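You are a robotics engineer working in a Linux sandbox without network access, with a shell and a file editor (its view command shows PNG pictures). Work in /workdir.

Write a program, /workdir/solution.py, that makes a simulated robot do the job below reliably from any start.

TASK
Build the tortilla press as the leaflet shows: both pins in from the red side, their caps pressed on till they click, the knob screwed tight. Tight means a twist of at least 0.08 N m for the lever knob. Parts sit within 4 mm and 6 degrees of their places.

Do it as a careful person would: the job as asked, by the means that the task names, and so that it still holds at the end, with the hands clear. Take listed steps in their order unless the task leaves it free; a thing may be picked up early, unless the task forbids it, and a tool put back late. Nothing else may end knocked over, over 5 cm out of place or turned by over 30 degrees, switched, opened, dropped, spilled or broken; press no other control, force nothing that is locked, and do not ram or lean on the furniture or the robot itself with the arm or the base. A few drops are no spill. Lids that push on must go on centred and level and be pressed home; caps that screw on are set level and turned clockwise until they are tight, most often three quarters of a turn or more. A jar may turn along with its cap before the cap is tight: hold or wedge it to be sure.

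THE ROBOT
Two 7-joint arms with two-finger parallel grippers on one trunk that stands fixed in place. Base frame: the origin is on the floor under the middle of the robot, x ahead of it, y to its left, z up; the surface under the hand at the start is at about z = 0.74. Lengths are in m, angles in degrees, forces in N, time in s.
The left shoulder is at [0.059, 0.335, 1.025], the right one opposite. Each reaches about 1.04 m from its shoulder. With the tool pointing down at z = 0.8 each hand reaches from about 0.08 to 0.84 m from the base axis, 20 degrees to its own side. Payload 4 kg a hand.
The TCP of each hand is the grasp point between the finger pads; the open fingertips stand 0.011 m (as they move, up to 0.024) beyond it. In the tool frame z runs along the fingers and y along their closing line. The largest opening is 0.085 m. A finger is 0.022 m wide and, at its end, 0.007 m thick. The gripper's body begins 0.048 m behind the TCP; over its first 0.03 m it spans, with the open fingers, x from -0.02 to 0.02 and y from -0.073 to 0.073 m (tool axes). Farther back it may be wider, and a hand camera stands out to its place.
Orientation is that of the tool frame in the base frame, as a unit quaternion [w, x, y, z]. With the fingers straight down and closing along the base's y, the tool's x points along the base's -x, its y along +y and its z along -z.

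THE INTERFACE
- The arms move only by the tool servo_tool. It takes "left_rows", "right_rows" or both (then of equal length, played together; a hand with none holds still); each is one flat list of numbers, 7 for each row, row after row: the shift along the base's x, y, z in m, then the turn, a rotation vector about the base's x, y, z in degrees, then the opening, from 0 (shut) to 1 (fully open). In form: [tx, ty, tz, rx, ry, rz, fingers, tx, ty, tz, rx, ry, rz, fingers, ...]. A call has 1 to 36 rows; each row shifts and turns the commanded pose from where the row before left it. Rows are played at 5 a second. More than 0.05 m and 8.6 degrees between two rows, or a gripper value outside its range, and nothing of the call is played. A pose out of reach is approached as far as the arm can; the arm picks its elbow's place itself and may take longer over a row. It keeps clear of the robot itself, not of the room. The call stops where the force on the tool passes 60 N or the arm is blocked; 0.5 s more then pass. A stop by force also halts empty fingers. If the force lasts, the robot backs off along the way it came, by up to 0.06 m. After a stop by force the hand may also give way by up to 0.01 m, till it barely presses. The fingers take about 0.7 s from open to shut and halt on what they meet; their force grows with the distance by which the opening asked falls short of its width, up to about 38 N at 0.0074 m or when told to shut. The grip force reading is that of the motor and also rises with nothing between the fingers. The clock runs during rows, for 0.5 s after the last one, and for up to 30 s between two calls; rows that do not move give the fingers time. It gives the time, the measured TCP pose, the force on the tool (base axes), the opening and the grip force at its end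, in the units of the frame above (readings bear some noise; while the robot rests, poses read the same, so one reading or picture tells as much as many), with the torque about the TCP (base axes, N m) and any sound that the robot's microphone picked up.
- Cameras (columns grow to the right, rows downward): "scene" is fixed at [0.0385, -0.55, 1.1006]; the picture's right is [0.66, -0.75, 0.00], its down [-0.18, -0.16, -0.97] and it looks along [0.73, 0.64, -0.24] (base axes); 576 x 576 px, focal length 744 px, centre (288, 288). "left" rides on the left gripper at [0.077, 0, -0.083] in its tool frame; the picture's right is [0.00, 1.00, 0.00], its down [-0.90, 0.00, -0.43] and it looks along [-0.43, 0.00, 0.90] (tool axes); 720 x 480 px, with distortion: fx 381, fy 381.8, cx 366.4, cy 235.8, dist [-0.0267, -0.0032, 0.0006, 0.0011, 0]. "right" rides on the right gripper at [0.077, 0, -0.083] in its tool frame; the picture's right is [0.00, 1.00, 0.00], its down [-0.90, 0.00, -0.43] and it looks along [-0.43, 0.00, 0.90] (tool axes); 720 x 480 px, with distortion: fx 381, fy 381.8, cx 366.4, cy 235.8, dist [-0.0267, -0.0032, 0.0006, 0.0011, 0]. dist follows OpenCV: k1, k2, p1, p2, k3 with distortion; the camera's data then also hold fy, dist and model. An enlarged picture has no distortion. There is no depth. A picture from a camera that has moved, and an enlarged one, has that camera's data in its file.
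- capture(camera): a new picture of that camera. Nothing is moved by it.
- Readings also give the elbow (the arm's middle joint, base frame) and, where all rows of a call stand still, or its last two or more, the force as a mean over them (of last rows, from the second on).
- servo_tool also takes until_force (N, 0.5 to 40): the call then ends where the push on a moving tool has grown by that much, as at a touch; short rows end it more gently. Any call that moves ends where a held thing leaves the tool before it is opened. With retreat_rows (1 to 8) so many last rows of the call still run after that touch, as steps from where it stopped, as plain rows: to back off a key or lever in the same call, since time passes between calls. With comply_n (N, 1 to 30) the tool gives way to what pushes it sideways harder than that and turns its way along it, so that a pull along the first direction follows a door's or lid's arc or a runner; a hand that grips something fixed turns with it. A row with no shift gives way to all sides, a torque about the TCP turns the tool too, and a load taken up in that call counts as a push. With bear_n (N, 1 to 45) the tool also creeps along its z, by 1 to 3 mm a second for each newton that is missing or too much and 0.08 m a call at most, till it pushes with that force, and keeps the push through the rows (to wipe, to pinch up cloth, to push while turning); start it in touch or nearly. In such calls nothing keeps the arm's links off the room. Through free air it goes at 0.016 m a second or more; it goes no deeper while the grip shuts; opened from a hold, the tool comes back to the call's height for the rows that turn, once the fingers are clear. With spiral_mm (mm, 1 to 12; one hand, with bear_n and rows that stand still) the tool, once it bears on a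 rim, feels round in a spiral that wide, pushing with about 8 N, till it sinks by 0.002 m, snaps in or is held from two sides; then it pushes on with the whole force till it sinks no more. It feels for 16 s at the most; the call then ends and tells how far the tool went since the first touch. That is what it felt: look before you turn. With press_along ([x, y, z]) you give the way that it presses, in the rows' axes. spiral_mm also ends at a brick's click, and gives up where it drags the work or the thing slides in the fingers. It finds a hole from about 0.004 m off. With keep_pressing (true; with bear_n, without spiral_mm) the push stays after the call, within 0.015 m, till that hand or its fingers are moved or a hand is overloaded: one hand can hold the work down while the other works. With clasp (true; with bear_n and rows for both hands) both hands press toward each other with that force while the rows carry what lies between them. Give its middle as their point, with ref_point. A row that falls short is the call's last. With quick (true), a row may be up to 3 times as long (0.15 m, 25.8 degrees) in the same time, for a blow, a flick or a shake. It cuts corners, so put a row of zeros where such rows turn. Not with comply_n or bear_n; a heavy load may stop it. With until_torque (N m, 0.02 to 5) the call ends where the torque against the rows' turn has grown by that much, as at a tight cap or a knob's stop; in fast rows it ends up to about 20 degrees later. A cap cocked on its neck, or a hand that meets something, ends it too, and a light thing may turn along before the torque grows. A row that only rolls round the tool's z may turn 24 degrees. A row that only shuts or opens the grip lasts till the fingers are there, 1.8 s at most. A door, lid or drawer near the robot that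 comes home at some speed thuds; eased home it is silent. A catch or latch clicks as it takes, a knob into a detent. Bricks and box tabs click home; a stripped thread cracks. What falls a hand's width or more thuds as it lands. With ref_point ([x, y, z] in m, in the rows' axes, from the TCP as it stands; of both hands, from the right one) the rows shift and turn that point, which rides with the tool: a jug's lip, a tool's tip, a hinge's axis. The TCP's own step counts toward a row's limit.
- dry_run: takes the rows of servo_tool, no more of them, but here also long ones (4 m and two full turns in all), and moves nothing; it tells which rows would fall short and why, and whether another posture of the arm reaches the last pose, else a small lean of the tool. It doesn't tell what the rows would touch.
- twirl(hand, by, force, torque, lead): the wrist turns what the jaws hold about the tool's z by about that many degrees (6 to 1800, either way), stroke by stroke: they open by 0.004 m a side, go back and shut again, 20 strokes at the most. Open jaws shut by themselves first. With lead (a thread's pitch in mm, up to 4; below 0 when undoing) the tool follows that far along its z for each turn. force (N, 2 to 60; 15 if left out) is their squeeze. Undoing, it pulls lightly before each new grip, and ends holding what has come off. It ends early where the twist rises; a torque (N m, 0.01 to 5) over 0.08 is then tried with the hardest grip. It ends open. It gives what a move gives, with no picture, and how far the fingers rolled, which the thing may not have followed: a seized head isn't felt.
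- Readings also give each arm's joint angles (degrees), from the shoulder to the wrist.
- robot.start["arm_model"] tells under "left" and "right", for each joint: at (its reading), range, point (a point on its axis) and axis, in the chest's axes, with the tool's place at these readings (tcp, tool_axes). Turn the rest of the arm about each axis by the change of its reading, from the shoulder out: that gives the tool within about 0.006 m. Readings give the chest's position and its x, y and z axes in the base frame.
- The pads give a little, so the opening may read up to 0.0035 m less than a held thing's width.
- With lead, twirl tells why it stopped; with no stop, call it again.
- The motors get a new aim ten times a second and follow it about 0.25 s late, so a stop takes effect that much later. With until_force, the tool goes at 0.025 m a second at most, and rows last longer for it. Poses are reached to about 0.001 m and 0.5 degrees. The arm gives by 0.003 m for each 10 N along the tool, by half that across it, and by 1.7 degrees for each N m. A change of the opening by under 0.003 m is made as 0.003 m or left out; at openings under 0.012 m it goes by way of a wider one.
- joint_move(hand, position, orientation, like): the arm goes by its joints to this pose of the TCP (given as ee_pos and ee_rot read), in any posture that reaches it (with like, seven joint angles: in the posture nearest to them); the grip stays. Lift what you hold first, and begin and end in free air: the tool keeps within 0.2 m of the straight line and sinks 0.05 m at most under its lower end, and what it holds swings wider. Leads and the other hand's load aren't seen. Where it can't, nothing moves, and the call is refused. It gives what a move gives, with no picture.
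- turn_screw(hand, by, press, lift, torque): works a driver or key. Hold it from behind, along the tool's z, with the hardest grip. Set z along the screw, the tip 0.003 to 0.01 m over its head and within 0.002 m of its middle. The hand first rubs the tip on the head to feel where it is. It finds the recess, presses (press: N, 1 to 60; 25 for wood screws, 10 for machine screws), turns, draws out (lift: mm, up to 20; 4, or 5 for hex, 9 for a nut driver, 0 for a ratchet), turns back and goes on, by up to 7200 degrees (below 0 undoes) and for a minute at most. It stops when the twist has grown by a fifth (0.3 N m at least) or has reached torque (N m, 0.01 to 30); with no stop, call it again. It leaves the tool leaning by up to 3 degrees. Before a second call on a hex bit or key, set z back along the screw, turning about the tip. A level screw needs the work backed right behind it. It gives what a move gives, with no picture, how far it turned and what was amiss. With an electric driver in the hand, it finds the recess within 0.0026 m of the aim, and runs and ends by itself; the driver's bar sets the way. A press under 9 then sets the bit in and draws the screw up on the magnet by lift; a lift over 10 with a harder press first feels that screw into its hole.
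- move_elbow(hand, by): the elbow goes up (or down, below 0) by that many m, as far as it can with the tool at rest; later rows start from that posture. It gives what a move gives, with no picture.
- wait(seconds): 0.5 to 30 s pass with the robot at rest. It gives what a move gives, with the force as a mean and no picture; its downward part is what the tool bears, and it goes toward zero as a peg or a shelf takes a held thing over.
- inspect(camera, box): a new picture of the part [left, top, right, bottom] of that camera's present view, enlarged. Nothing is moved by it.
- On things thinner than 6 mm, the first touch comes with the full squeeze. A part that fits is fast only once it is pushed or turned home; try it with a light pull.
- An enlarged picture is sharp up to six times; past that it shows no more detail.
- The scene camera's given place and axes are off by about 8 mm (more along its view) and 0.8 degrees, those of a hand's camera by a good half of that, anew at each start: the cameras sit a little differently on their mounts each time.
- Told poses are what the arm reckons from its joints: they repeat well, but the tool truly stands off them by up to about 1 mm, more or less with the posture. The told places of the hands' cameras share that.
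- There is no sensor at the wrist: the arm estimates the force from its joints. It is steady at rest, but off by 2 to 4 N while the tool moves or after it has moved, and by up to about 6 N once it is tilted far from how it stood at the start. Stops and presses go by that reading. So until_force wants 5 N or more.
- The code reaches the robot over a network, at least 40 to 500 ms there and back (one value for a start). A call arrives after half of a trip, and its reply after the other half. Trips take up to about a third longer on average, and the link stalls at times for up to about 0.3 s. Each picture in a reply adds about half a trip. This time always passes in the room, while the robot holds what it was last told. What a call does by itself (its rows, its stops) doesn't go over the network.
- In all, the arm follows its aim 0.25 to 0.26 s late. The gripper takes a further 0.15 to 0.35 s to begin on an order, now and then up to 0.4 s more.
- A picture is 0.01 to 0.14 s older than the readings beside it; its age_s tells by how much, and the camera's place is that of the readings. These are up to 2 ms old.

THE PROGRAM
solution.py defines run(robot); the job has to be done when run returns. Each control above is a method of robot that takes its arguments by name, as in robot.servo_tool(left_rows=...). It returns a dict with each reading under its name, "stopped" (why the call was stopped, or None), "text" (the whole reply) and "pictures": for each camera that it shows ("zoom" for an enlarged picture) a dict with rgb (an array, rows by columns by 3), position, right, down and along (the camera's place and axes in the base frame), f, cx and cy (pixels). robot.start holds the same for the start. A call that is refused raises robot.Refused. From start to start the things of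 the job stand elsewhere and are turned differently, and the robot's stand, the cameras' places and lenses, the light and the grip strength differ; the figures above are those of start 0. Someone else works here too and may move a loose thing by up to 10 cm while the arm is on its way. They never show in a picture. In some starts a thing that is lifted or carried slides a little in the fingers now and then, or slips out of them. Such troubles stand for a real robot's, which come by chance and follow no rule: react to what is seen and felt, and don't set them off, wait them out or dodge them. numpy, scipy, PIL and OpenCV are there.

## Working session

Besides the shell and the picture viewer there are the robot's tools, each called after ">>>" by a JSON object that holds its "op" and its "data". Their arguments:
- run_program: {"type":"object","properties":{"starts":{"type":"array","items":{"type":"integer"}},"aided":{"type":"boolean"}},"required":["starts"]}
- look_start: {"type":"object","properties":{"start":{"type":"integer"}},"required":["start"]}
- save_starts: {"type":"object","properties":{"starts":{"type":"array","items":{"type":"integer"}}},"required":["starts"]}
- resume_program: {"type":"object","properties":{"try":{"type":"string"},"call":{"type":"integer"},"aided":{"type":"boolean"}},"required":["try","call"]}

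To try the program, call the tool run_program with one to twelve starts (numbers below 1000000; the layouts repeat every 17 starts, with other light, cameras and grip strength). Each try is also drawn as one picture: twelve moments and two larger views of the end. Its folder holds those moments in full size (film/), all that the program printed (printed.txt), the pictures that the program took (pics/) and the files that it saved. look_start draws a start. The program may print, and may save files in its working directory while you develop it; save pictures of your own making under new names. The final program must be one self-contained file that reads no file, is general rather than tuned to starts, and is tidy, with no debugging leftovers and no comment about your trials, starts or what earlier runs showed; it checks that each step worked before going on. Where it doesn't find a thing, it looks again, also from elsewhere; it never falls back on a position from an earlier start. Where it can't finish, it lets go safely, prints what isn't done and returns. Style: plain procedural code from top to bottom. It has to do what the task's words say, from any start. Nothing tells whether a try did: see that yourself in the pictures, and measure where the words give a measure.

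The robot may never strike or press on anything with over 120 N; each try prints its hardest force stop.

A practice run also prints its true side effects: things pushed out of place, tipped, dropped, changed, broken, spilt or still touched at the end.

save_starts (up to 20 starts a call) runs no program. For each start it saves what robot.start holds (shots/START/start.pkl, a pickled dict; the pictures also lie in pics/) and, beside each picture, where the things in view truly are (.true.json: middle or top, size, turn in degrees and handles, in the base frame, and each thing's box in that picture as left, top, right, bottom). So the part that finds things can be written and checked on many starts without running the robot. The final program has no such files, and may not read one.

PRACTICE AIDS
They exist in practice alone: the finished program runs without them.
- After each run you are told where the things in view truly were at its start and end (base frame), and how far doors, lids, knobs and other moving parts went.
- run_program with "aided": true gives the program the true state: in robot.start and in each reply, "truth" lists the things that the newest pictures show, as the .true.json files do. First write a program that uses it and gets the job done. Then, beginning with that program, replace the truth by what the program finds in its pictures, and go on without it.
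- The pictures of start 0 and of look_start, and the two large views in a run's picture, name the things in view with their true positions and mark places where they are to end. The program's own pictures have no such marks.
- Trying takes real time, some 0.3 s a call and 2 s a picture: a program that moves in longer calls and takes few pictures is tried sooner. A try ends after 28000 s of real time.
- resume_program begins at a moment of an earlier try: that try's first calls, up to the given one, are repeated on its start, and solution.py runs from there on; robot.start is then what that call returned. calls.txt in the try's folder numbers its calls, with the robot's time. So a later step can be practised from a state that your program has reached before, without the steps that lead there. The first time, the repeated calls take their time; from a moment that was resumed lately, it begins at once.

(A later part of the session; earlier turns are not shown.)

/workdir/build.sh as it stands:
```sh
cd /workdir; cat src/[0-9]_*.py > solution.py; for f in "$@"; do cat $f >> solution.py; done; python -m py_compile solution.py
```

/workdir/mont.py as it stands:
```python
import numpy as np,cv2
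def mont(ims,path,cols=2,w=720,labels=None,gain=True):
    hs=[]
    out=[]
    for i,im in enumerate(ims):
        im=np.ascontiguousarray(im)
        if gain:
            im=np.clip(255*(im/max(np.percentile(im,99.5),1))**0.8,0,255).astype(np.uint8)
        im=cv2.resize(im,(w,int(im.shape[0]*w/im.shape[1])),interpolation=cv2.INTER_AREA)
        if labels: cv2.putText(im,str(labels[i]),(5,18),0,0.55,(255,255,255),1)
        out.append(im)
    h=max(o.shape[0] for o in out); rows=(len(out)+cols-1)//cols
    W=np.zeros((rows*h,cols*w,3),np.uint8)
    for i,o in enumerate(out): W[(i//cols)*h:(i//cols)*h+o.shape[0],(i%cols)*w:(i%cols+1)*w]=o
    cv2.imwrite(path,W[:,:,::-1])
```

```bash
cd /workdir && cat dev.py; cat drops.py; cat rs.py; cat ev.sh; cat devlib.py
```

```text
# ======== development wrapper
import pickle as _pk, time as _tm
_logf = open('dev.txt', 'w')
def dlog(*a): print(*a, file=_logf, flush=True)
class Rec:
    def __init__(s, robot):
        s.r = robot; s.start = robot.start; s.Refused = robot.Refused; s.f = open('log.pkl', 'wb'); s.n = 0
        s.dump('start', {}, robot.start)
    def dump(s, m, kw, rep):
        r = dict(rep); r['pictures'] = {k: {**p, 'rgb': cv2.imencode('.jpg', p['rgb'], [1, 97, cv2.IMWRITE_JPEG_SAMPLING_FACTOR, cv2.IMWRITE_JPEG_SAMPLING_FACTOR_444])[1]} for k, p in rep.get('pictures', {}).items()}
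        _pk.dump((m, kw, r, dict(parts), dict(mounts), dict(openings), s.n, dict(cameras), dict(zeros)), s.f); s.f.flush()
    def __getattr__(s, m):
        def call(**kw):
            hand = next((h for h in HANDS if load(h) and h + '_rows' in kw), None)
            if m == 'servo_tool' and hand and s.left_to_go is not None and len(kw) == 1:
                rows = np.reshape(kw[hand + '_rows'], (-1, 7)); gone = np.cumsum(norm(rows[:, :3], axis=1)) * 1000
                if gone[-1] < s.left_to_go: s.left_to_go -= gone[-1]
                else:
                    k = int(np.argmax(gone >= s.left_to_go)); s.left_to_go = None
                    if load(hand) == 'lever' and 'ROLL' in globals():
                        sg = s.dice.choice([-1, 1]); s.r.servo_tool(**{hand + '_rows': [0, 0, .005, 0, 7.5 * sg, 0, 0] * 9})
                        rows = np.array([[0, 0, 0, 0, 0, 0, 1.]] * 4); k = 0; s.r.servo_tool(**{hand + '_rows': rows.ravel().tolist()}); s.r.servo_tool(**{hand + '_rows': [0, 0, .01, 0, -7.5 * sg, 0, 1] * 9})
                    rows[k:, 6] = (width(hand) + 8) / 85; rows = np.vstack([rows[:k + 3], [[0] * 6 + [rows[-1, 6]]] * 2])[:36]
                    dlog('  INJECTED DROP'); s.r.servo_tool(**{hand + '_rows': rows.ravel().tolist()})
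                    kw = {hand + '_rows': [0.0] * 7}
            try: rep = getattr(s.r, m)(**kw)
            except s.Refused as e: dlog('  REFUSED', m, str(e)[:200]); raise
            s.n += 1; s.dump(m, kw, rep)
            ex = [l for l in rep['text'].split('\n') if not l.startswith(('left_', 'right_', 'clock', 'chest', 'left joints', 'right joints'))]
            if m in ('servo_tool', 'twirl', 'joint_move'):
                hs = [h for h in HANDS if h + '_rows' in kw or kw.get('hand') == h]
                dlog(f'  [{s.n}] {rep["clock"]:.0f}s', *[f'{h[0]} {np.round(np.array(rep[h+"_ee_pos"])*1000,1).tolist()} F{rep[h+"_contact_force"]} w{rep[h+"_grip_width"]*1000:.1f}' + (f' q{np.round(rep[h+"_joint angles"]).astype(int).tolist()}' if m == 'joint_move' or len(kw.get(h + '_rows', ())) > 70 else '') for h in hs], *[e[:150] for e in ex if not e.startswith(('truth','true'))])
            else: dlog(f'  [{s.n}] {m} {kw.get("camera","")}')
            return rep
        return call
def pp(T): return np.round(T[:3,3],1).tolist()+np.round(turn_of(T),1).tolist()
def _wrap(fn, show):
    f = globals()[fn]
    def g(*a, **k):
        r = f(*a, **k); show(r, *a, **k); return r
    globals()[fn] = g
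def _rel(n):
    p, T = parts[n]
    if p in HANDS: return 'inhand', pp(_seat.get(n, np.eye(4)) @ T)
    if p in ('base', 'lever'): return 'off', pp(inv(PLACES[n]) @ T)
    return 'at', pp(where(n))
_seat = {}
def _plan(r, n):
    _seat[n] = r['end']
    dlog('    plan', n, r['hand'], r['size'], 'pick', pp(where(n) @ r['start'])[:3], 'z', np.round((where(n) @ r['start'])[:3, 2], 2), 'to', 'PLACE' if r['stopover'] is None else pp(r['stopover']),
         'z', np.round(((place_of(n) if r['stopover'] is None else r['stopover']) @ r['end'])[:3, 2], 2))
_wrap('plan', _plan)
_wrap('calibrate', lambda r, robot, shots: dlog('    calibrated', pp(where('base')), {h: (pp(mounts[h]), zeros[h].round(2).tolist()) for h in HANDS}))
_wrap('settle', lambda r, shots, n, *a, **k: dlog('    settle', n, round(r, 2), *_rel(n)))
_wrap('feel', lambda r, *a, **k: dlog('    feel left', round(r, 1)))
_wrap('hunt', lambda r, shots, n, p, reach, lean: dlog('    hunt', n, reach, lean, len(r), 'cpu', round(_tm.process_time())))
_wrap('confirm', lambda r, robot, n: dlog('    confirm', n, r, *_rel(n), 'zaxis', np.round(where(n)[:3, 2], 2)))
_wrap('askew', lambda r, robot, n: dlog('    askew', n, round(r[1], 1), *_rel(n)))
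_wrap('is_done', lambda r, n, t: dlog('    is_done', n, r))
_wrap('measure', lambda r, robot, n, **k: dlog('    joint', n, *_rel(n), 'base', pp(where('base'))))
_print = print
def print(*a, **k):
    if 'file' in k: return _print(*a, **k)
    dlog('!!', *a)
    if 'Giving' in a[0]: _print(a[0][:110])
_find_again = find_again
def find_again(robot, name):
    try: _find_again(robot, name)
    except Trouble as t:
        if 'not found again' in str(t) and 'DROPS' in globals(): raise RuntimeError(str(t))
        raise
_mount = mount
def mount(robot, name):
    dlog('== mount', name, 'after call', robot.n)
    robot.left_to_go = None
    if name in globals().get('DROPS', ()) and robot.dice.random() < DROPS[name]:
        robot.left_to_go = 26 + robot.dice.random() ** 2 * (norm(middle_of(name) - apply(place_of(name), centre_of(name))) + 60)
        if 'ROLL' in globals(): robot.left_to_go = 30 if name == 'lever' else 40 + robot.dice.random() * 180
    try: _mount(robot, name)
    except (Trouble, RuntimeError) as t:
        if 'ROLL' not in globals(): raise
        dlog('!! FAILED', name, t); free_hands(robot)
_run = run
def run(robot):
    robot = Rec(robot)
    robot.dice = np.random.default_rng(int(abs(robot.start['left_ee_pos'][0]) * 1e4 + (0 if 'RESUME' in globals() else robot.start['pictures']['left']['rgb'].sum() % 9973)))
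    robot.left_to_go = None
    try:
        if 'RESUME' in globals(): resumed(robot)
        else: _run(robot)
    except Exception:
        import traceback; dlog(traceback.format_exc()); _print(traceback.format_exc()[-90:])
    dlog('== end', robot.n, 'cpu', round(_tm.process_time()))
def _log(d):
    L = []
    with open(f'/workdir/runs/{d}/log.pkl', 'rb') as f:
        while True:
            try: L.append(_pk.load(f))
            except EOFError: return L
def restore(robot, d, n, cal=None, ahead=1):
    L = _log(d); C = _log(cal) if cal else L
    e = [e for e in L if e[6] == n + ahead][0]; c = C[60]
    for h in HANDS:
        m = C[0][2]['arm_model'][h]; arms[h] = list(zip((np.array(m['point']) + C[0][2]['chest position']) * 1000, np.array(m['axis']), m['at']))[:6]
    parts.update(e[3]); mounts.update(c[4]); zeros.update(c[8]); openings.update([e for e in L if e[6] == n][0][5]); cameras.update(c[7]); robot.n = n
    for x in L:
        if x[6] <= n: readings.update({k: v for k, v in x[2].items() if k != 'pictures'})
    heed(robot.wait(seconds=0.5))
ORDER = ('short post 1', 'short post 2', 'tall post 1', 'tall post 2', 'plate', 'lever')
DROPS = {n: 1 for n in ORDER}
ROLL = True
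RESUME = 1
def relay(robot, name, test):
    choices = grips(name); here = holds(name, where(name), choices)
    opts = [(c + link(choices, here, h)[0], p, h) for c, p in stopovers(name) if test(p) for h in [holds(name, p, choices)]]
    c, p, there = min(opts, key=lambda o: o[0]); index = link(choices, here, there)[1]
    dlog('   relay', round(c, 1), choices[index]['hand'], choices[index]['size'], pp(p))
    advance(robot, name, {**choices[index], 'start': here[index][1], 'slack': here[index][3], 'end': there[index][1], 'stopover': p})
def resumed(robot):
    restore(robot, '029_start50', 253, '031_start50'); k = 7
    mounted[:] = ORDER[:k]; fastened[:] = ORDER[:k]
    try: relay(robot, 'lever', lambda p: abs(p[2, 1]) > .9)
    except Moved as m:
        print(str(m)); recover(robot, 'lever'); relay(robot, 'lever', lambda p: abs(p[2, 1]) > .9)
    relay(robot, 'lever', lambda p: abs(p[2, 0]) > .9)
    recover(robot, 'lever')
    mount(robot, ORDER[k])
for d in runs/$1*; do echo "--- $d"; grep -n "^!!\|INJECT\|Traceback\|== end\|confirm\|plan .*to \[" $d/dev.txt | cut -c1-${2:-170} | head -${3:-40}; done
import pickle,glob,time,json,sys
for _f in sorted(glob.glob('/workdir/src/[0-9]_*.py')): exec(compile(open(_f).read(),_f,'exec'))
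from mont import mont
_prepare=prepare
def prepare(pic,hand):
    s=_prepare(pic,hand); s['rgb']=undist(pic); return s
def undist(p):
    if p.get('dist') is None: return p['rgb']
    K=np.array([[p['f'],0,p['cx']-.5],[0,p['fy'],p['cy']-.5],[0,0,1]]); return cv2.undistort(p['rgb'],K,np.array(p['dist'],float))
def rlog(run):
    d=glob.glob(f'/workdir/runs/{run}*')[0]; out=[]
    with open(d+'/log.pkl','rb') as f:
        while True:
            try: out.append(pickle.load(f))
            except EOFError: break
    R={}; joints.cache_clear()
    for h in HANDS:
        s0=out[0][2] if 'arm_model' in out[0][2] else pickle.load(open('/workdir/shots/0/start.pkl','rb'))
        m=s0['arm_model'][h]; arms[h]=list(zip((np.array(m['point'])+s0['chest position'])*1000,np.array(m['axis']),m['at']))[:6]
        zeros[h]=np.zeros(6)
    for e in out:
        R.update({k:v for k,v in e[2].items() if k.startswith(('left_','right_','clock'))}); e[2].update(R)
    return out
def dec(p): return {**p,'rgb':cv2.imdecode(p['rgb'],1)}
def shot_of(e,cam=None):
    m,kw,r=e[:3]; readings.update({k:v for k,v in r.items() if k!='pictures'}); cam=cam or kw['camera']
    return prepare(dec(r['pictures']['zoom' if m=='inspect' else cam]),cam)
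def state(e):
    zeros.update(e[8] if len(e)>8 else {h:np.zeros(6) for h in HANDS})
    parts.clear(); parts.update(e[3]); mounts.update(e[4]); openings.update(e[5]); cameras.update({h:{**c,'place':c.get('place',c.get('told'))} for h,c in e[7].items()}); readings.update({k:v for k,v in e[2].items() if k!='pictures'})
def init_cams(L):
    for hand in HANDS:
        s=shot_of(L[0],hand); mounts[hand]=np.eye(4)
        cameras[hand]={'hand':hand,'lens':s['lens'],'size':s['size'],'jitter':np.eye(4),'place':inv(tool(hand))@s['place']}
def draw(s,names=None,hands=False):
    im=s['rgb']; im=np.clip(255*(im/np.percentile(im,99.5))**.8,0,255).astype(np.uint8)
    sol=screens(s,{n:where(n) for n in parts})
    for n in names or parts:
        P,D,sp,c=samples(s,n,where(n),sol)
        for u in project(s,P)[0]:
            if abs(u).max()<3000: cv2.circle(im,(int(round(u[0])),int(round(u[1]))),1,(0,0,255),-1)
    if hands:
        for h,(T,f) in s['hands'].items():
            for c in f['corners']:
                u,z=project(s,apply(T,c))
                if z.min()>10: cv2.polylines(im,[cv2.convexHull(u.astype(np.int32))],True,(0,255,0),1)
    return im
def pp(T): return np.round(T[:3,3],1).tolist()+np.round(turn_of(T),1).tolist()
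def nominal(x=710,y=70,a=0):
    parts.clear(); B=shift(x,y,774)@turn(z=a); put('base',B); put('holder',B@shift(-30,-250,-26))
    for n,T in SEATS.items(): parts[n]=('holder',T)
    put('plate',B@shift(15,240,-26)); put('lever',B@shift(-120,211.7,-26)); put('knob',B@shift(-130,-115,-26))
def crop(s,point,half=40,z=6,names=None):
    u=project(s,np.array(point,float))[0].astype(int); o=np.maximum(u-half,0)
    im=s['rgb'][o[1]:o[1]+2*half,o[0]:o[0]+2*half]
    if min(im.shape[:2])<5: return np.zeros((2*half*z,2*half*z,3),np.uint8)
    im=np.clip(255*(im/max(np.percentile(im,99.5),1))**.8,0,255).astype(np.uint8)
    im=cv2.resize(im,None,fx=z,fy=z,interpolation=cv2.INTER_CUBIC); sol=screens(s,{n:where(n) for n in parts})
    for n in names or parts:
        for q in (project(s,samples(s,n,where(n),sol)[0])[0]-o+.5)*z:
            if abs(q).max()<5000: cv2.circle(im,(int(q[0]),int(q[1])),2,(0,0,255),-1)
    return im
```

```bash
cd /workdir && echo "DROPS = {'cap 1': 1, 'cap 2': 1}" > capdrops.py && sh build.sh dev.py capdrops.py
tail -3 solution.py
```

```text
        if x[6] <= n: readings.update({k: v for k, v in x[2].items() if k != 'pictures'})
    heed(robot.wait(seconds=0.5))
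DROPS = {'cap 1': 1, 'cap 2': 1}
```

>>> {"op": "run_program", "data": {"starts": [77,72,75,56]}}

```text
start 77: the program ran to its end; ended at 1577 s after 673 calls; force stops 0; side effects: none; picture: runs/039_start77/film.png
truly, at the start (base frame, m): press base middle [0.71, 0.07, 0.761], turned -90.0 degrees; short press post middle [0.78, -0.13, 0.785], turned -90.0 degrees; short press post middle [0.725, -0.13, 0.785], turned -90.0 degrees; tall press post middle [0.78, -0.21, 0.8], turned -90.0 degrees; tall press post middle [0.725, -0.21, 0.8], turned -90.0 degrees; press plate middle [0.725, 0.326, 0.772], turned -90.0 degrees; press lever middle [0.59, 0.282, 0.766], turned -90.0 degrees; hinge pin middle [0.61, -0.121, 0.77], turned -90.0 degrees; hinge pin middle [0.61, -0.176, 0.77], turned -90.0 degrees; pin cap middle [0.649, -0.241, 0.768], turned -90.0 degrees; pin cap middle [0.584, -0.241, 0.768], turned -90.0 degrees; lever knob middle [0.58, -0.045, 0.766], turned -90.0 degrees; press kit board middle [0.68, 0.07, 0.744], turned -90.0 degrees; parts holder middle [0.68, -0.18, 0.76], turned -90.0 degrees
truly, at the end (base frame, m): press base middle [0.71, 0.07, 0.761], turned -90.0 degrees; short press post middle [0.731, 0.168, 0.789], turned -90.0 degrees; short press post middle [0.689, 0.168, 0.789], turned -90.0 degrees; tall press post middle [0.731, -0.028, 0.804], turned -90.0 degrees; tall press post middle [0.689, -0.028, 0.804], turned -91.0 degrees; press plate middle [0.711, 0.091, 0.798], turned -90.0 degrees; press lever middle [0.711, 0.087, 0.84], turned -90.0 degrees; hinge pin middle [0.709, 0.167, 0.807], turned -90.0 degrees; hinge pin middle [0.71, -0.029, 0.833], turned -90.0 degrees; pin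 cap middle [0.75, -0.029, 0.833], turned 90.0 degrees; pin cap middle [0.749, 0.168, 0.807], turned -90.0 degrees; lever knob middle [0.711, 0.201, 0.864], turned -91.0 degrees

start 72: the program ran to its end; ended at 1379 s after 580 calls; force stops 0; side effects: none; picture: runs/039_start72/film.png
truly, at the start (base frame, m): press base middle [0.71, 0.07, 0.761], turned -90.0 degrees; short press post middle [0.78, -0.13, 0.785], turned -90.0 degrees; short press post middle [0.725, -0.13, 0.785], turned -90.0 degrees; tall press post middle [0.78, -0.21, 0.8], turned -90.0 degrees; tall press post middle [0.725, -0.21, 0.8], turned -90.0 degrees; press plate middle [0.725, 0.326, 0.772], turned -90.0 degrees; press lever middle [0.59, 0.282, 0.766], turned -90.0 degrees; hinge pin middle [0.61, -0.121, 0.77], turned -90.0 degrees; hinge pin middle [0.61, -0.176, 0.77], turned -90.0 degrees; pin cap middle [0.649, -0.241, 0.768], turned -90.0 degrees; pin cap middle [0.584, -0.241, 0.768], turned -90.0 degrees; lever knob middle [0.58, -0.045, 0.766], turned -90.0 degrees; parts holder middle [0.68, -0.18, 0.76], turned -90.0 degrees; press kit board middle [0.68, 0.07, 0.744], turned -90.0 degrees
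truly, at the end (base frame, m): press base middle [0.71, 0.07, 0.761], turned -90.0 degrees; short press post middle [0.731, 0.168, 0.789], turned -90.0 degrees; short press post middle [0.689, 0.168, 0.789], turned -90.0 degrees; tall press post middle [0.731, -0.028, 0.804], turned -91.0 degrees; tall press post middle [0.689, -0.028, 0.804], turned -90.0 degrees; press plate middle [0.711, 0.092, 0.798], turned -90.0 degrees; press lever middle [0.711, 0.087, 0.84], turned -90.0 degrees; hinge pin middle [0.709, 0.168, 0.807], turned -91.0 degrees; hinge pin middle [0.71, -0.028, 0.833], turned -90.0 degrees; pin cap middle [0.75, -0.028, 0.833], turned -90.0 degrees; pin cap middle [0.749, 0.167, 0.807], turned -91.0 degrees; lever knob middle [0.711, 0.201, 0.864], turned -90.0 degrees

start 75: the program ran to its end; ended at 1038 s after 426 calls; force stops 0; side effects: tp cap1 on the floor; picture: runs/039_start75/film.png
truly, at the start (base frame, m): press base middle [0.71, 0.07, 0.761], turned -90.0 degrees; short press post middle [0.78, -0.13, 0.785], turned -90.0 degrees; short press post middle [0.725, -0.13, 0.785], turned -90.0 degrees; tall press post middle [0.78, -0.21, 0.8], turned -90.0 degrees; tall press post middle [0.725, -0.21, 0.8], turned -90.0 degrees; press plate middle [0.725, 0.326, 0.772], turned -90.0 degrees; press lever middle [0.59, 0.282, 0.766], turned -90.0 degrees; hinge pin middle [0.61, -0.121, 0.77], turned -90.0 degrees; hinge pin middle [0.61, -0.176, 0.77], turned -90.0 degrees; pin cap middle [0.649, -0.241, 0.768], turned -90.0 degrees; pin cap middle [0.584, -0.241, 0.768], turned -90.0 degrees; lever knob middle [0.58, -0.045, 0.766], turned -90.0 degrees; press kit board middle [0.68, 0.07, 0.744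], turned -90.0 degrees; parts holder middle [0.68, -0.18, 0.76], turned -90.0 degrees
truly, at the end (base frame, m): press base middle [0.71, 0.07, 0.761], turned -90.0 degrees; short press post middle [0.731, 0.168, 0.789], turned -90.0 degrees; short press post middle [0.689, 0.168, 0.789], turned -90.0 degrees; tall press post middle [0.731, -0.028, 0.804], turned -89.0 degrees; tall press post middle [0.689, -0.028, 0.804], turned -90.0 degrees; press plate middle [0.711, 0.092, 0.798], turned -90.0 degrees; press lever middle [0.59, 0.282, 0.766], turned -90.0 degrees; hinge pin middle [0.709, 0.168, 0.807], turned -91.0 degrees; hinge pin middle [0.61, -0.176, 0.77], turned -90.0 degrees; pin cap middle [0.649, -0.241, 0.768], turned -90.0 degrees; lever knob middle [0.58, -0.045, 0.766], turned -90.0 degrees; press kit board middle [0.68, 0.07, 0.744], turned -90.0 degrees; press leaflet middle [0.961, 0.162, 0.873], turned -88.0 degrees; parts holder middle [0.68, -0.18, 0.76], turned -90.0 degrees
                    ^^^^^^^^^^^^^^^^^^^^^^^^^^
RuntimeError: the cap 1 is not found again

start 56: the program ran to its end; ended at 1975 s after 818 calls; force stops 0; side effects: none; picture: runs/039_start56/film.png
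truly, at the start (base frame, m): press base middle [0.712, 0.034, 0.761], turned -90.0 degrees; short press post middle [0.782, -0.166, 0.785], turned -90.0 degrees; short press post middle [0.727, -0.166, 0.785], turned -90.0 degrees; tall press post middle [0.782, -0.246, 0.8], turned -90.0 degrees; tall press post middle [0.727, -0.246, 0.8], turned -90.0 degrees; press plate middle [0.727, 0.291, 0.772], turned -90.0 degrees; press lever middle [0.592, 0.246, 0.766], turned -90.0 degrees; hinge pin middle [0.613, -0.157, 0.77], turned -90.0 degrees; hinge pin middle [0.613, -0.212, 0.77], turned -90.0 degrees; pin cap middle [0.651, -0.277, 0.768], turned -90.0 degrees; pin cap middle [0.586, -0.277, 0.768], turned -90.0 degrees; lever knob middle [0.582, -0.081, 0.766], turned -90.0 degrees; press kit board middle [0.682, 0.034, 0.744], turned -90.0 degrees; parts holder middle [0.682, -0.216, 0.76], turned -90.0 degrees
truly, at the end (base frame, m): press base middle [0.712, 0.034, 0.761], turned -90.0 degrees; short press post middle [0.732, 0.133, 0.789], turned -90.0 degrees; short press post middle [0.691, 0.132, 0.789], turned -90.0 degrees; tall press post middle [0.735, -0.064, 0.804], turned -90.0 degrees; tall press post middle [0.691, -0.064, 0.804], turned -90.0 degrees; press plate middle [0.712, 0.056, 0.798], turned -90.0 degrees; press lever middle [0.714, 0.051, 0.84], turned -89.0 degrees; hinge pin middle [0.711, 0.132, 0.807], turned -90.0 degrees; hinge pin middle [0.712, -0.064, 0.834], turned -90.0 degrees; pin cap middle [0.751, 0.132, 0.807], turned 90.0 degrees; lever knob middle [0.582, -0.081, 0.766], turned -90.0 degrees; press kit board middle [0.682, 0.034, 0.744], turned -90.0 degrees; press leaflet middle [0.944, 0.158, 0.873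], turned -85.0 degrees; parts holder middle [0.712, -0.214, 0.76], turned -90.0 degrees
                    ^^^^^^^^^^^^^^^^^^^^^^^^^^
RuntimeError: the cap 2 is not found again
```

```bash
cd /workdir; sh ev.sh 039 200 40
```

```text
--- runs/039_start56
348:  INJECTED DROP
350:!! Starting afresh, as the cap 1 slipped out of the right hand.
396:    confirm cap 1 True at [715.0, -272.4, 752.7, -7.4, -4.5, 179.7] zaxis [-0.08 -0.05  1.  ]
398:    plan cap 1 right 20 pick [699.0, -283.6, 785.5] z [ 0.63  0.45 -0.64] to [598.9, 48.5, 758.0, -100.8, 41.8, 100.8] z [ 0.5  -0.5  -0.71]
438:!! Starting afresh, as the cap 1 is not where it was.
483:    confirm cap 1 True at [590.9, 60.5, 756.1, 36.0, 84.7, -36.0] zaxis [ 0.69 -0.72 -0.  ]
585:!! Starting afresh, as the lever slipped out of the left hand.
631:    confirm lever True at [593.7, 245.1, 747.6, -0.0, 0.3, -0.3] zaxis [0. 0. 1.]
647:!! Starting afresh, as the lever slipped out of the left hand.
692:    confirm lever True at [594.4, 244.5, 747.6, -0.0, 0.3, -0.1] zaxis [0. 0. 1.]
777:!! Starting afresh, as the pin 2 cannot be gripped that way.
826:    confirm pin 2 False at [588.5, -207.6, 768.2, 2.6, 86.9, -2.7] zaxis [ 1.   -0.06  0.05]
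884:    confirm pin 2 True at [589.8, -207.3, 760.6, 4.1, 72.8, -1.3] zaxis [ 0.95 -0.07  0.29]
955:!! Starting afresh, as the cap 2 is not where it was.
1003:    confirm cap 2 True at [670.1, -271.3, 767.6, -94.1, -101.1, 91.4] zaxis [-0.77 -0.52 -0.37]
1005:    plan cap 2 right 20 pick [664.0, -275.4, 788.6] z [ 0.1   0.07 -0.99] to [586.1, 61.2, 758.0, 35.2, 84.9, -35.2] z [ 0.18 -0.18 -0.97]
1022:  INJECTED DROP
1024:!! Starting afresh, as the cap 2 slipped out of the right hand.
1135:    confirm cap 2 False at [747.1, 3.4, 807.8, 124.2, 1.8, -97.9] zaxis [-0.93 -0.31 -0.19]
1186:    confirm cap 2 False at [675.9, 69.3, 805.1, -88.6, 63.0, 99.5] zaxis [-0.52  0.86 -0.  ]
1212:    confirm cap 2 False at [678.3, -3.2, 803.2, -119.5, 35.0, 121.1] zaxis [-0.93  0.36 -0.02]
1257:    confirm cap 2 False at [704.7, -84.4, 782.1, -96.4, -34.5, -89.1] zaxis [0.62 0.78 0.02]
1287:    confirm cap 2 False at [744.4, 132.7, 812.9, 54.9, 67.1, 64.2] zaxis [ 0.99 -0.    0.16]
1326:Traceback (most recent call last):
1350:Traceback (most recent call last):
1360:Traceback (most recent call last):
1383:== end 815 cpu 358
--- runs/039_start72
347:  INJECTED DROP
349:!! Starting afresh, as the cap 1 slipped out of the right hand.
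394:    confirm cap 1 True at [625.5, -236.0, 769.2, 64.9, -167.9, -0.0] zaxis [-0.  0. -1.]
396:    plan cap 1 left 20 pick [609.2, -236.0, 780.4] z [ 0.71  0.   -0.71] to [685.3, 319.4, 758.0, 69.3, 69.3, -69.3] z [-0.   -0.71 -0.71]
633:  INJECTED DROP
635:!! Starting afresh, as the cap 2 slipped out of the right hand.
673:    confirm cap 2 True at [874.5, -113.4, 738.3, -0.0, 0.1, 102.3] zaxis [0. 0. 1.]
675:    plan cap 2 left 20 pick [863.7, -101.3, 772.8] z [ 0.47 -0.53 -0.71] to [590.3, 291.3, 758.0, 69.3, 69.3, -69.3] z [ 0.    0.71 -0.71]
900:== end 577 cpu 113
--- runs/039_start75
227:!! Starting afresh, as the plate is not where it was.
271:    confirm plate True at [694.9, 310.0, 748.0, 0.1, 0.4, 0.0] zaxis [ 0.01 -0.    1.  ]
399:  INJECTED DROP
401:!! Starting afresh, as the cap 1 slipped out of the right hand.
475:    confirm cap 1 False at [638.2, -248.8, 777.0, -18.8, 88.7, -18.8] zaxis [ 1. -0. -0.]
533:    confirm cap 1 False at [759.3, 29.9, 789.6, -92.4, 12.4, 118.9] zaxis [-0.86  0.42  0.29]
559:    confirm cap 1 False at [641.0, -208.1, 786.0, 20.4, 88.4, 17.2] zaxis [ 1.   -0.04 -0.01]
585:    confirm cap 1 False at [672.3, 41.8, 800.8, 84.0, -43.6, 3.8] zaxis [-0.42 -0.9  -0.08]
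634:    confirm cap 1 False at [663.8, 127.4, 807.0, 92.4, -4.2, 42.8] zaxis [ 0.42 -0.91  0.01]
694:    confirm cap 1 False at [752.4, 114.1, 802.5, -138.4, 109.4, 26.1] zaxis [-0.21  0.2  -0.96]
732:Traceback (most recent call last):
759:Traceback (most recent call last):
769:Traceback (most recent call last):
792:== end 424 cpu 209
--- runs/039_start77
244:!! Starting afresh, as the plate slipped out of the left hand.
288:    confirm plate True at [725.8, 309.7, 748.3, 0.1, 0.5, 0.1] zaxis [ 0.01 -0.    1.  ]
413:  INJECTED DROP
415:!! Starting afresh, as the cap 1 slipped out of the right hand.
459:    confirm cap 1 True at [608.2, -223.3, 761.2, -95.5, 67.4, 115.2] zaxis [-0.69  0.72  0.01]
461:    plan cap 1 right 18 pick [599.0, -219.8, 782.3] z [ 0.07  0.08 -0.99] to [581.0, 90.4, 758.0, 0.0, 90.0, 0.0] z [ 0.    0.1  -0.99]
736:  INJECTED DROP
738:!! Starting afresh, as the cap 2 slipped out of the right hand.
781:    confirm cap 2 True at [678.1, -246.0, 761.5, -126.8, 0.9, 126.9] zaxis [-1.    0.01  0.  ]
783:    plan cap 2 right 18 pick [669.1, -246.2, 788.4] z [-0.    0.05 -1.  ] to [583.6, 84.0, 758.0, -35.2, 84.9, 35.2] z [ 0.04 -0.04 -1.  ]
1010:== end 670 cpu 109
```

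```bash
cd /workdir && sed -n 745,830p runs/039_start56/dev.txt | cut -c1-220
```

```text
    settle holder 0.49 at [685.6, -213.8, 747.9, -0.0, -0.0, 0.1]
    settle holder 0.66 at [692.7, -213.6, 747.9, -0.0, -0.0, 0.2]
    settle holder 0.69 at [692.4, -213.6, 747.9, 0.0, -0.0, 0.2]
    settle pin 2 0.81 at [591.3, -209.5, 769.7, -0.4, 89.8, 0.4]
  [481] 980s r [569.8, -209.5, 825.0] F[-0.5, 0.4, 0.5] w31.9
  [482] 983s r [569.1, -209.4, 787.4] F[1.0, -0.2, -0.5] w31.9
    feel left 0.9
  [483] capture right
    settle holder 0.53 at [691.4, -213.6, 748.0, -0.0, 0.0, -0.3]
    settle holder 0.59 at [691.6, -211.6, 747.9, -0.0, -0.0, 1.3]
    settle holder 0.58 at [691.5, -213.6, 748.0, -0.0, 0.0, -0.4]
    settle pin 2 0.66 at [589.9, -208.4, 769.9, 0.7, 89.8, -0.7]
  [484] 985s r [569.1, -208.3, 788.0] F[1.2, 0.0, -0.3] w31.9
  [485] 986s r [568.2, -207.9, 790.9] F[-0.9, -0.2, 3.2] w0.0
  [486] 988s r [567.9, -207.9, 791.1] F[1.8, 0.8, -2.1] w31.9
  [487] 990s r [567.6, -208.8, 835.3] F[0.8, 0.8, -1.4] w31.9
  [488] capture right
    settle holder 0.51 at [691.9, -213.3, 747.8, -0.0, -0.0, 0.2]
    settle holder 0.53 at [694.0, -213.3, 747.8, 0.0, -0.0, 0.2]
    settle holder 0.57 at [694.1, -213.2, 747.8, -0.0, -0.0, 0.3]
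    settle pin 2 0.72 at [590.3, -204.6, 769.9, 6.0, 89.7, -5.9]
  [489] 992s r [568.5, -200.9, 826.7] F[-0.2, -0.5, -1.2] w31.9
  [490] 994s r [568.0, -201.5, 788.0] F[2.1, -0.8, 0.5] w31.9
    feel left 0.7
  [491] capture right
    settle holder 0.61 at [693.1, -213.7, 747.8, 0.0, -0.0, -0.0]
    settle holder 0.65 at [693.6, -213.2, 747.7, -0.0, -0.0, 0.3]
    settle holder 0.66 at [693.5, -213.3, 747.7, -0.0, -0.0, 0.3]
    settle pin 2 0.68 at [590.9, -204.5, 770.1, 6.4, 89.4, -6.4]
  [492] 996s r [568.9, -200.8, 788.3] F[1.0, -0.6, -1.4] w31.9
  [493] 998s r [568.6, -200.4, 789.7] F[0.2, -0.1, 1.8] w0.0
  [494] 1000s r [568.9, -201.2, 788.4] F[0.2, -0.9, -0.9] w31.9
!! Starting afresh, as the pin 2 cannot be gripped that way.
  [495] 1001s l [711.9, 9.1, 923.3] F[0.2, -1.8, 0.1] w34.3
  [496] 1002s r [569.1, -201.4, 818.5] F[1.1, -0.4, -2.1] w31.9
  [497] 1004s l [683.8, 23.8, 999.6] F[1.0, -1.1, 0.0] w34.3
  [498] 1008s l [419.8, 500.1, 999.5] F[-0.7, -3.0, -0.3] w34.1 q[-50, 1, -10, 123, -33, 36, 63]
  [499] 1010s l [420.1, 500.0, 1000.6] F[-0.6, -2.6, 0.0] w34.3
  [500] 1013s r [536.2, -203.8, 953.5] F[1.8, -0.9, -1.7] w85.1
  [501] capture right
  [502] 1015s r [536.4, -203.9, 999.7] F[0.2, -0.1, -2.1] w85.1
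  [503] 1023s r [563.6, -362.1, 999.7] F[1.6, -0.5, 0.1] w85.1 q[-70, 61, -72, 91, -5, 55, 89]
  [504] 1025s r [563.1, -360.7, 886.5] F[1.2, -0.4, 0.2] w85.1
  [505] capture right
  [506] 1027s r [562.5, -360.3, 1000.4] F[2.6, -0.7, -2.1] w85.1
  [507] 1030s r [419.9, -500.0, 999.8] F[0.8, -0.4, -1.9] w85.1 q[-52, 1, -13, 123, -32, 36, 63]
  [508] 1032s r [420.3, -499.7, 999.7] F[0.9, -0.4, -1.9] w85.1
  [509] 1034s l [420.0, 499.1, 1000.4] F[1.0, -2.3, -0.1] w85.1
  [510] 1038s l [505.4, -68.8, 1001.2] F[-1.0, -3.8, -0.9] w85.1 q[9, 30, -34, 127, 4, -36, 16]
  [511] 1040s l [505.1, -66.9, 868.2] F[1.2, -2.1, 0.7] w85.1
  [512] capture left
    settle base 0.93 at [713.3, 34.6, 774.1, 0.0, -0.0, -0.2]
    settle holder 0.36 at [692.6, -213.0, 747.9, -0.0, -0.0, -0.2]
    settle holder 0.5 at [698.3, -213.2, 748.0, -0.0, 0.0, -0.0]
    settle holder 0.51 at [702.5, -213.2, 747.9, -0.1, -0.0, -0.0]
    settle holder 0.47 at [702.5, -213.2, 747.9, -0.0, -0.0, -0.0]
    settle pin 2 0.51 at [589.2, -207.4, 770.0, 2.8, 89.2, -2.8]
  [513] 1048s l [505.0, -65.8, 999.8] F[-1.2, -1.4, -0.1] w85.1
  [514] 1053s l [419.8, 499.9, 1000.4] F[0.4, -1.9, 0.5] w85.1 q[-51, 1, -12, 123, -32, 36, 62]
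  [515] 1054s l [419.9, 500.2, 999.4] F[-0.3, -2.0, -0.3] w85.1
  [516] 1058s r [534.8, -208.8, 956.6] F[0.2, -0.6, -1.3] w85.1 q[17, 15, -4, 117, 30, 23, -46]
  [517] inspect right
  [518] 1060s r [535.2, -209.3, 1000.2] F[1.1, 0.2, -2.4] w85.1
  [519] 1067s r [562.8, -365.6, 999.5] F[0.5, -0.1, -1.3] w85.1 q[-70, 60, -71, 90, -6, 56, 90]
  [520] 1069s r [561.5, -364.3, 889.1] F[1.9, -1.9, 1.0] w85.1
  [521] inspect right
  [522] 1071s r [561.5, -364.6, 1000.7] F[1.0, 0.2, -1.1] w85.1
  [523] 1075s r [420.1, -499.8, 999.6] F[2.0, -0.6, -1.6] w85.1 q[-52, 1, -12, 123, -32, 36, 63]
  [524] 1076s r [420.3, -500.3, 1000.3] F[1.2, -0.9, -1.2] w85.1
  [525] 1078s l [419.9, 499.9, 999.3] F[-0.5, -2.5, -1.1] w85.1
  [526] 1082s l [504.2, -71.7, 1000.3] F[-0.3, -2.5, 0.7] w85.1 q[10, 30, -33, 127, 4, -37, 15]
  [527] 1084s l [505.3, -71.6, 871.0] F[-1.0, -3.4, 0.2] w85.1
  [528] inspect left
    settle pin 2 0.57 at [588.5, -207.6, 769.7, 2.6, 88.4, -2.7]
    hunt pin 2 18 0 0 cpu 87
    settle pin 2 0.57 at [588.5, -207.6, 768.8, 2.6, 87.7, -2.7]
    settle pin 2 0.57 at [588.5, -207.6, 768.8, 2.6, 88.0, -2.8]
    hunt pin 2 18 20 0 cpu 89
    settle pin 2 0.58 at [588.5, -207.6, 768.4, 2.6, 87.5, -2.7]
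    settle pin 2 0.56 at [588.5, -207.6, 768.2, 2.6, 86.9, -2.7]
    settle pin 2 0.49 at [587.5, -207.8, 772.6, 2.5, 94.8, -2.3]
    confirm pin 2 False at [588.5, -207.6, 768.2, 2.6, 86.9, -2.7] zaxis [ 1.   -0.06  0.05]
    settle pin 2 0.3 at [638.3, -81.7, 784.3, 3.5, 91.2, -3.4]
    hunt pin 2 60 0 4 cpu 91
    settle pin 2 0.45 at [585.3, -216.6, 759.9, 64.5, 78.0, -73.3]
    hunt pin 2 60 12 2 cpu 92
```

```bash
cd /workdir && sed -n 935,1075p runs/039_start56/dev.txt | cut -c1-200; cat v.py
```

```text
  [592] inspect left
    settle base 0.86 at [713.9, 34.4, 774.1, -0.0, -0.0, -0.4]
    settle base 0.86 at [714.0, 34.6, 774.2, -0.0, -0.0, -0.4]
  [593] 1248s r [667.7, -63.8, 855.2] F[-0.1, -0.5, -0.8] w31.7
  [594] 1249s r [667.6, -64.8, 900.3] F[1.1, 0.0, -2.5] w31.7
  [595] inspect right
  [596] inspect left
    settle base 0.91 at [713.5, 35.3, 774.2, -0.0, -0.0, -0.1]
    settle pin 2 0.82 off [0.2, -0.6, -0.7, -0.5, 0.0, 0.0]
    is_done pin 2 True
== mount cap 2 after call 596
    plan cap 2 right 20 pick [682.1, -274.3, 788.8] z [ 0.34  0.   -0.94] to PLACE z [ 0.34 -0.   -0.94]
  [597] 1252s r [642.9, -75.3, 999.3] F[1.3, -0.2, -1.8] w31.7
  [598] 1255s r [682.3, -274.5, 999.6] F[1.5, 0.9, -1.7] w31.7 q[9, 31, 5, 76, -1, 53, -5]
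  [599] 1257s r [681.9, -273.9, 838.9] F[1.2, -0.6, -0.9] w31.7
  [600] inspect right
    settle holder 0.47 at [713.6, -213.0, 748.0, 0.0, -0.0, 0.4]
    settle holder 0.58 at [713.7, -213.1, 747.9, 0.0, -0.0, 0.3]
    settle holder 0.56 at [713.8, -213.0, 748.0, 0.0, -0.0, 0.4]
    settle cap 2 0.51 at [662.2, -274.0, 767.4, -2.8, 90.1, 2.8]
!! Starting afresh, as the cap 2 is not where it was.
  [601] 1259s l [590.4, 67.1, 910.2] F[-0.8, -3.2, -0.3] w85.1
  [602] 1260s r [681.7, -274.0, 868.9] F[0.9, -1.1, -2.3] w31.7
  [603] 1262s l [590.7, 67.2, 999.7] F[-0.4, -2.7, -0.1] w85.1
  [604] 1267s l [420.0, 500.5, 1000.3] F[-1.1, -1.9, -1.0] w85.1 q[-51, 1, -12, 123, -32, 36, 63]
  [605] 1269s l [420.1, 499.3, 999.3] F[-1.0, -1.5, -0.3] w85.1
  [606] 1271s r [595.4, -273.1, 953.6] F[1.3, -1.9, -1.1] w85.1
  [607] capture right
  [608] 1273s r [595.0, -273.4, 1000.8] F[0.6, -0.4, -2.3] w85.1
  [609] 1279s r [623.3, -430.3, 999.6] F[1.8, -0.2, -0.7] w85.1 q[-63, 63, -63, 70, -7, 69, 93]
  [610] 1281s r [623.1, -430.1, 887.4] F[1.9, -1.9, -0.2] w85.1
  [611] capture right
  [612] 1283s r [623.3, -430.1, 1001.1] F[1.7, -1.8, -0.7] w85.1
  [613] 1287s r [419.8, -500.1, 999.7] F[1.4, -0.7, -1.6] w85.1 q[-51, 1, -11, 123, -32, 36, 63]
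  [614] 1289s r [420.1, -500.0, 1000.4] F[-0.1, -0.7, -2.3] w85.1
  [615] 1290s l [420.0, 499.4, 999.2] F[-0.4, -2.2, 0.2] w85.1
  [616] 1294s l [565.6, -136.9, 999.6] F[-1.4, -2.0, -0.4] w85.1 q[22, 35, -23, 111, 6, -28, 10]
  [617] 1296s l [566.0, -136.2, 868.6] F[-0.3, -2.5, 0.5] w85.1
  [618] capture left
    settle base 0.86 at [712.9, 34.7, 774.2, -0.0, 0.0, 0.2]
    settle base 0.88 at [712.8, 34.7, 774.1, -0.0, 0.0, 0.2]
    settle holder 0.82 at [713.7, -213.0, 747.9, 0.0, 0.0, 0.2]
    settle holder 0.84 at [713.9, -212.9, 747.7, -0.0, 0.1, 0.2]
    settle cap 2 0.44 at [671.8, -273.7, 766.1, 1.2, 91.0, -1.1]
    settle cap 2 0.48 at [654.9, -279.0, 763.9, -11.3, 90.3, 11.2]
    hunt cap 2 60 0 8 cpu 130
    settle cap 2 0.69 at [669.7, -271.1, 768.1, -95.9, -101.2, 87.7]
  [619] 1305s l [566.4, -135.7, 1000.3] F[0.1, -1.6, 0.6] w85.1
  [620] 1309s l [419.6, 500.0, 999.8] F[-1.0, -2.0, 0.0] w85.1 q[-48, 1, -8, 123, -33, 36, 63]
  [621] 1311s l [420.0, 500.0, 999.9] F[-0.9, -1.3, -1.0] w85.1
  [622] 1314s r [578.4, -275.5, 950.9] F[1.0, -1.1, -0.7] w85.1 q[13, 18, 5, 113, 7, 19, -14]
  [623] inspect right
  [624] 1316s r [578.6, -275.7, 1001.0] F[0.7, -1.0, -2.2] w85.1
  [625] 1324s r [605.4, -432.0, 999.1] F[0.8, -0.6, -0.5] w85.1 q[-65, 63, -64, 73, -7, 68, 94]
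  [626] 1326s r [605.3, -430.9, 883.8] F[1.8, -1.3, 0.4] w85.1
  [627] inspect right
  [628] 1328s r [605.4, -430.5, 1001.2] F[1.5, -2.0, -0.4] w85.1
  [629] 1332s r [420.2, -500.3, 999.6] F[1.7, 0.1, -1.7] w85.1 q[-52, 1, -12, 123, -32, 36, 63]
  [630] 1333s r [420.4, -500.1, 1000.6] F[2.1, 0.4, -2.5] w85.1
  [631] 1334s l [420.0, 500.0, 999.9] F[-0.6, -2.7, -0.6] w85.1
  [632] 1339s l [547.4, -138.5, 1000.3] F[0.4, -3.0, -0.4] w85.1 q[23, 34, -24, 114, 3, -30, 12]
  [633] 1341s l [548.1, -136.7, 865.1] F[-0.6, -3.6, 0.5] w85.1
  [634] inspect left
    settle cap 2 0.85 at [670.0, -271.3, 767.6, -94.1, -101.1, 91.3]
    hunt cap 2 18 0 8 cpu 133
    settle cap 2 0.85 at [670.1, -271.3, 767.6, -94.1, -101.1, 91.4]
    settle cap 2 0.85 at [670.1, -271.3, 767.6, -94.1, -101.1, 91.4]
    settle cap 2 0.56 at [670.7, -271.4, 764.8, -81.5, -83.7, 109.6]
    confirm cap 2 True at [670.1, -271.3, 767.6, -94.1, -101.1, 91.4] zaxis [-0.77 -0.52 -0.37]
    is_done cap 2 False
    plan cap 2 right 20 pick [664.0, -275.4, 788.6] z [ 0.1   0.07 -0.99] to [586.1, 61.2, 758.0, 35.2, 84.9, -35.2] z [ 0.18 -0.18 -0.97]
  [635] 1369s r [420.4, -500.1, 1000.5] F[1.1, -0.3, -1.5] w32.3
  [636] 1373s r [664.5, -275.4, 999.3] F[-0.6, -1.5, 0.1] w32.3 q[0, 39, -6, 59, 0, 76, 29]
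  [637] 1375s r [664.0, -275.1, 839.5] F[1.3, -0.5, -1.2] w32.3
  [638] inspect right
    settle cap 2 0.87 at [669.3, -271.1, 767.0, 130.1, 38.8, -88.6]
  [639] 1376s r [663.0, -275.5, 826.3] F[1.0, -0.1, 0.6] w32.3
  [640] 1378s r [663.4, -275.6, 788.1] F[0.7, -0.1, 1.1] w32.3
    feel left 0.6
  [641] capture right
    settle cap 2 0.86 at [668.9, -271.3, 766.4, 129.6, 39.3, -88.1]
  [642] 1380s r [663.7, -275.5, 787.4] F[0.3, 0.1, 0.6] w32.3
  [643] 1381s r [663.5, -275.6, 787.6] F[0.6, 0.1, 1.0] w20.0
  [644] 1383s r [663.3, -275.7, 812.8] F[0.9, 0.1, -3.0] w20.0
  [645] 1385s l [548.7, -136.1, 999.9] F[-0.3, -2.8, -0.7] w85.1
  [646] 1389s l [419.5, 500.2, 999.8] F[-0.9, -2.8, -1.4] w85.1 q[-48, 1, -8, 123, -33, 36, 63]
  [647] 1390s l [420.4, 499.7, 999.9] F[-1.3, -2.8, -0.7] w85.1
  INJECTED DROP
  [648] 1394s r [663.2, -276.1, 942.9] F[0.5, -0.3, -1.2] w0.0
!! Starting afresh, as the cap 2 slipped out of the right hand.
  [649] 1395s l [420.0, 499.6, 1030.6] F[-0.3, -1.3, -1.2] w85.1
  [650] 1396s r [663.2, -276.2, 972.9] F[1.0, -1.3, -1.7] w0.0
  [651] 1398s l [419.4, 499.8, 999.7] F[0.4, -2.6, -0.3] w85.1
  [652] 1400s r [662.9, -276.1, 1051.2] F[0.7, 0.5, -0.7] w85.1
  [653] 1403s r [578.3, -275.9, 1050.4] F[1.4, -1.4, -0.5] w85.1 q[-15, 13, -29, 101, 18, 39, -23]
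  [654] 1405s r [576.9, -275.2, 953.9] F[1.1, -1.6, -0.4] w85.1
  [655] capture right
  [656] 1407s r [576.8, -275.4, 1051.8] F[2.2, -0.6, -1.9] w85.1
  [657] 1414s r [605.4, -433.1, 1050.4] F[2.2, -1.2, -1.9] w85.1 q[-65, 60, -66, 69, -8, 74, 90]
  [658] 1416s r [604.9, -431.8, 886.8] F[1.0, -1.0, 0.5] w85.1
  [659] capture right
  [660] 1418s r [604.6, -431.3, 1051.9] F[1.2, -1.3, -0.7] w85.1
  [661] 1424s r [420.1, -500.4, 1050.1] F[1.7, -1.0, -0.2] w85.1 q[-2, -5, 36, 118, -22, 44, 51]
  [662] 1426s r [420.0, -500.1, 1000.6] F[0.6, -1.0, 0.6] w85.1
  [663] 1427s l [419.3, 500.0, 1051.2] F[-0.8, -3.5, -0.8] w85.1
  [664] 1431s l [547.2, -139.2, 1051.3] F[-0.3, -1.4, -0.4] w85.1 q[21, 28, -25, 111, 2, -22, 11]
  [665] 1434s l [547.6, -138.6, 868.2] F[-0.7, -3.4, 0.0] w85.1
  [666] capture left
    settle base 0.85 at [712.9, 34.0, 774.0, 0.0, 0.0, 0.1]
    settle base 0.88 at [712.7, 34.1, 774.1, -0.0, 0.0, 0.2]
    settle holder 0.96 at [713.7, -213.9, 747.7, -0.0, 0.1, 0.2]
    settle cap 2 0.12 at [740.8, -61.8, 833.6, -0.4, 90.9, 0.3]
    settle cap 2 0.01 at [635.6, -153.5, 767.9, 139.0, 23.8, -97.0]
    hunt cap 2 60 0 5 cpu 162
    settle cap 2 0.02 at [616.4, -299.1, 774.8, -107.7, 88.7, 35.9]
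    hunt cap 2 60 12 0 cpu 164
    hunt cap 2 60 25 6 cpu 166
    settle cap 2 0.02 at [616.5, -298.6, 776.3, -78.9, 121.5, 53.3]
    hunt cap 2 180 0 2 cpu 173
    settle cap 2 0.03 at [589.1, -277.5, 756.0, -0.2, 90.7, 0.2]
    hunt cap 2 180 12 0 cpu 180
    hunt cap 2 180 25 0 cpu 187
  [667] 1466s l [548.1, -138.7, 1048.9] F[0.1, -1.4, -0.2] w85.1
  [668] 1471s l [420.4, 500.5, 1051.0] F[-0.5, -1.8, 0.0] w85.1 q[5, -6, 42, 118, -20, 44, 49]
  [669] 1473s l [419.3, 499.2, 999.4] F[-0.1, -1.1, 0.3] w85.1
  [670] 1477s r [597.7, -224.4, 955.1] F[1.5, -1.4, -0.2] w85.1 q[33, 22, 24, 108, -6, 22, -9]
  [671] capture right
  [672] 1480s r [597.9, -224.0, 1050.2] F[1.6, 0.4, 0.4] w85.1
  [673] 1488s r [624.6, -380.9, 1050.7] F[1.6, -1.2, -1.2] w85.1 q[-62, 61, -72, 73, -3, 66, 84]
  [674] 1490s r [624.4, -380.9, 886.8] F[0.5, -0.7, 1.5] w85.1
  [675] capture right
  [676] 1492s r [624.2, -380.8, 1051.9] F[1.4, -1.2, -1.8] w85.1
  [677] 1498s r [420.4, -499.7, 1051.0] F[1.9, -0.8, -1.4] w85.1 q[-3, -4, 34, 117, -22, 45, 51]
  [678] 1500s r [419.6, -500.7, 1000.5] F[1.3, -1.0, 0.0] w85.1
  [679] 1501s l [418.4, 499.0, 1050.5] F[-0.2, -1.6, -0.5] w85.1
  [680] 1505s l [567.2, -87.8, 1050.4] F[-2.4, -2.6, 0.3] w85.1 q[9, 28, -31, 113, 17, -21, 2]
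  [681] 1508s l [566.8, -87.6, 868.6] F[-1.5, -2.5, -0.3] w85.1
  [682] capture left
    settle base 0.83 at [713.5, 34.3, 774.3, -0.0, -0.0, -0.0]
    settle base 0.88 at [713.5, 34.3, 774.3, -0.0, 0.0, -0.0]
    settle holder 0.96 at [713.7, -213.7, 747.6, -0.0, 0.1, 0.3]
"""v.py run n1 n2 ... : pictures at these calls with the model as it stood after being processed"""
from devlib import *
L=rlog(sys.argv[1]); by={e[6]:i for i,e in enumerate(L)}; ims=[]
for n in sys.argv[2:]:
    i=by[int(n)]; j=i+1
    while j<len(L)-1 and L[j][0] in('capture','inspect'): j+=1
    state(L[min(j,len(L)-1)]); s=shot_of(L[i]); ims.append(draw(s))
mont(ims,'pics/m0.png',cols=2,w=720,gain=False,labels=sys.argv[2:])
```

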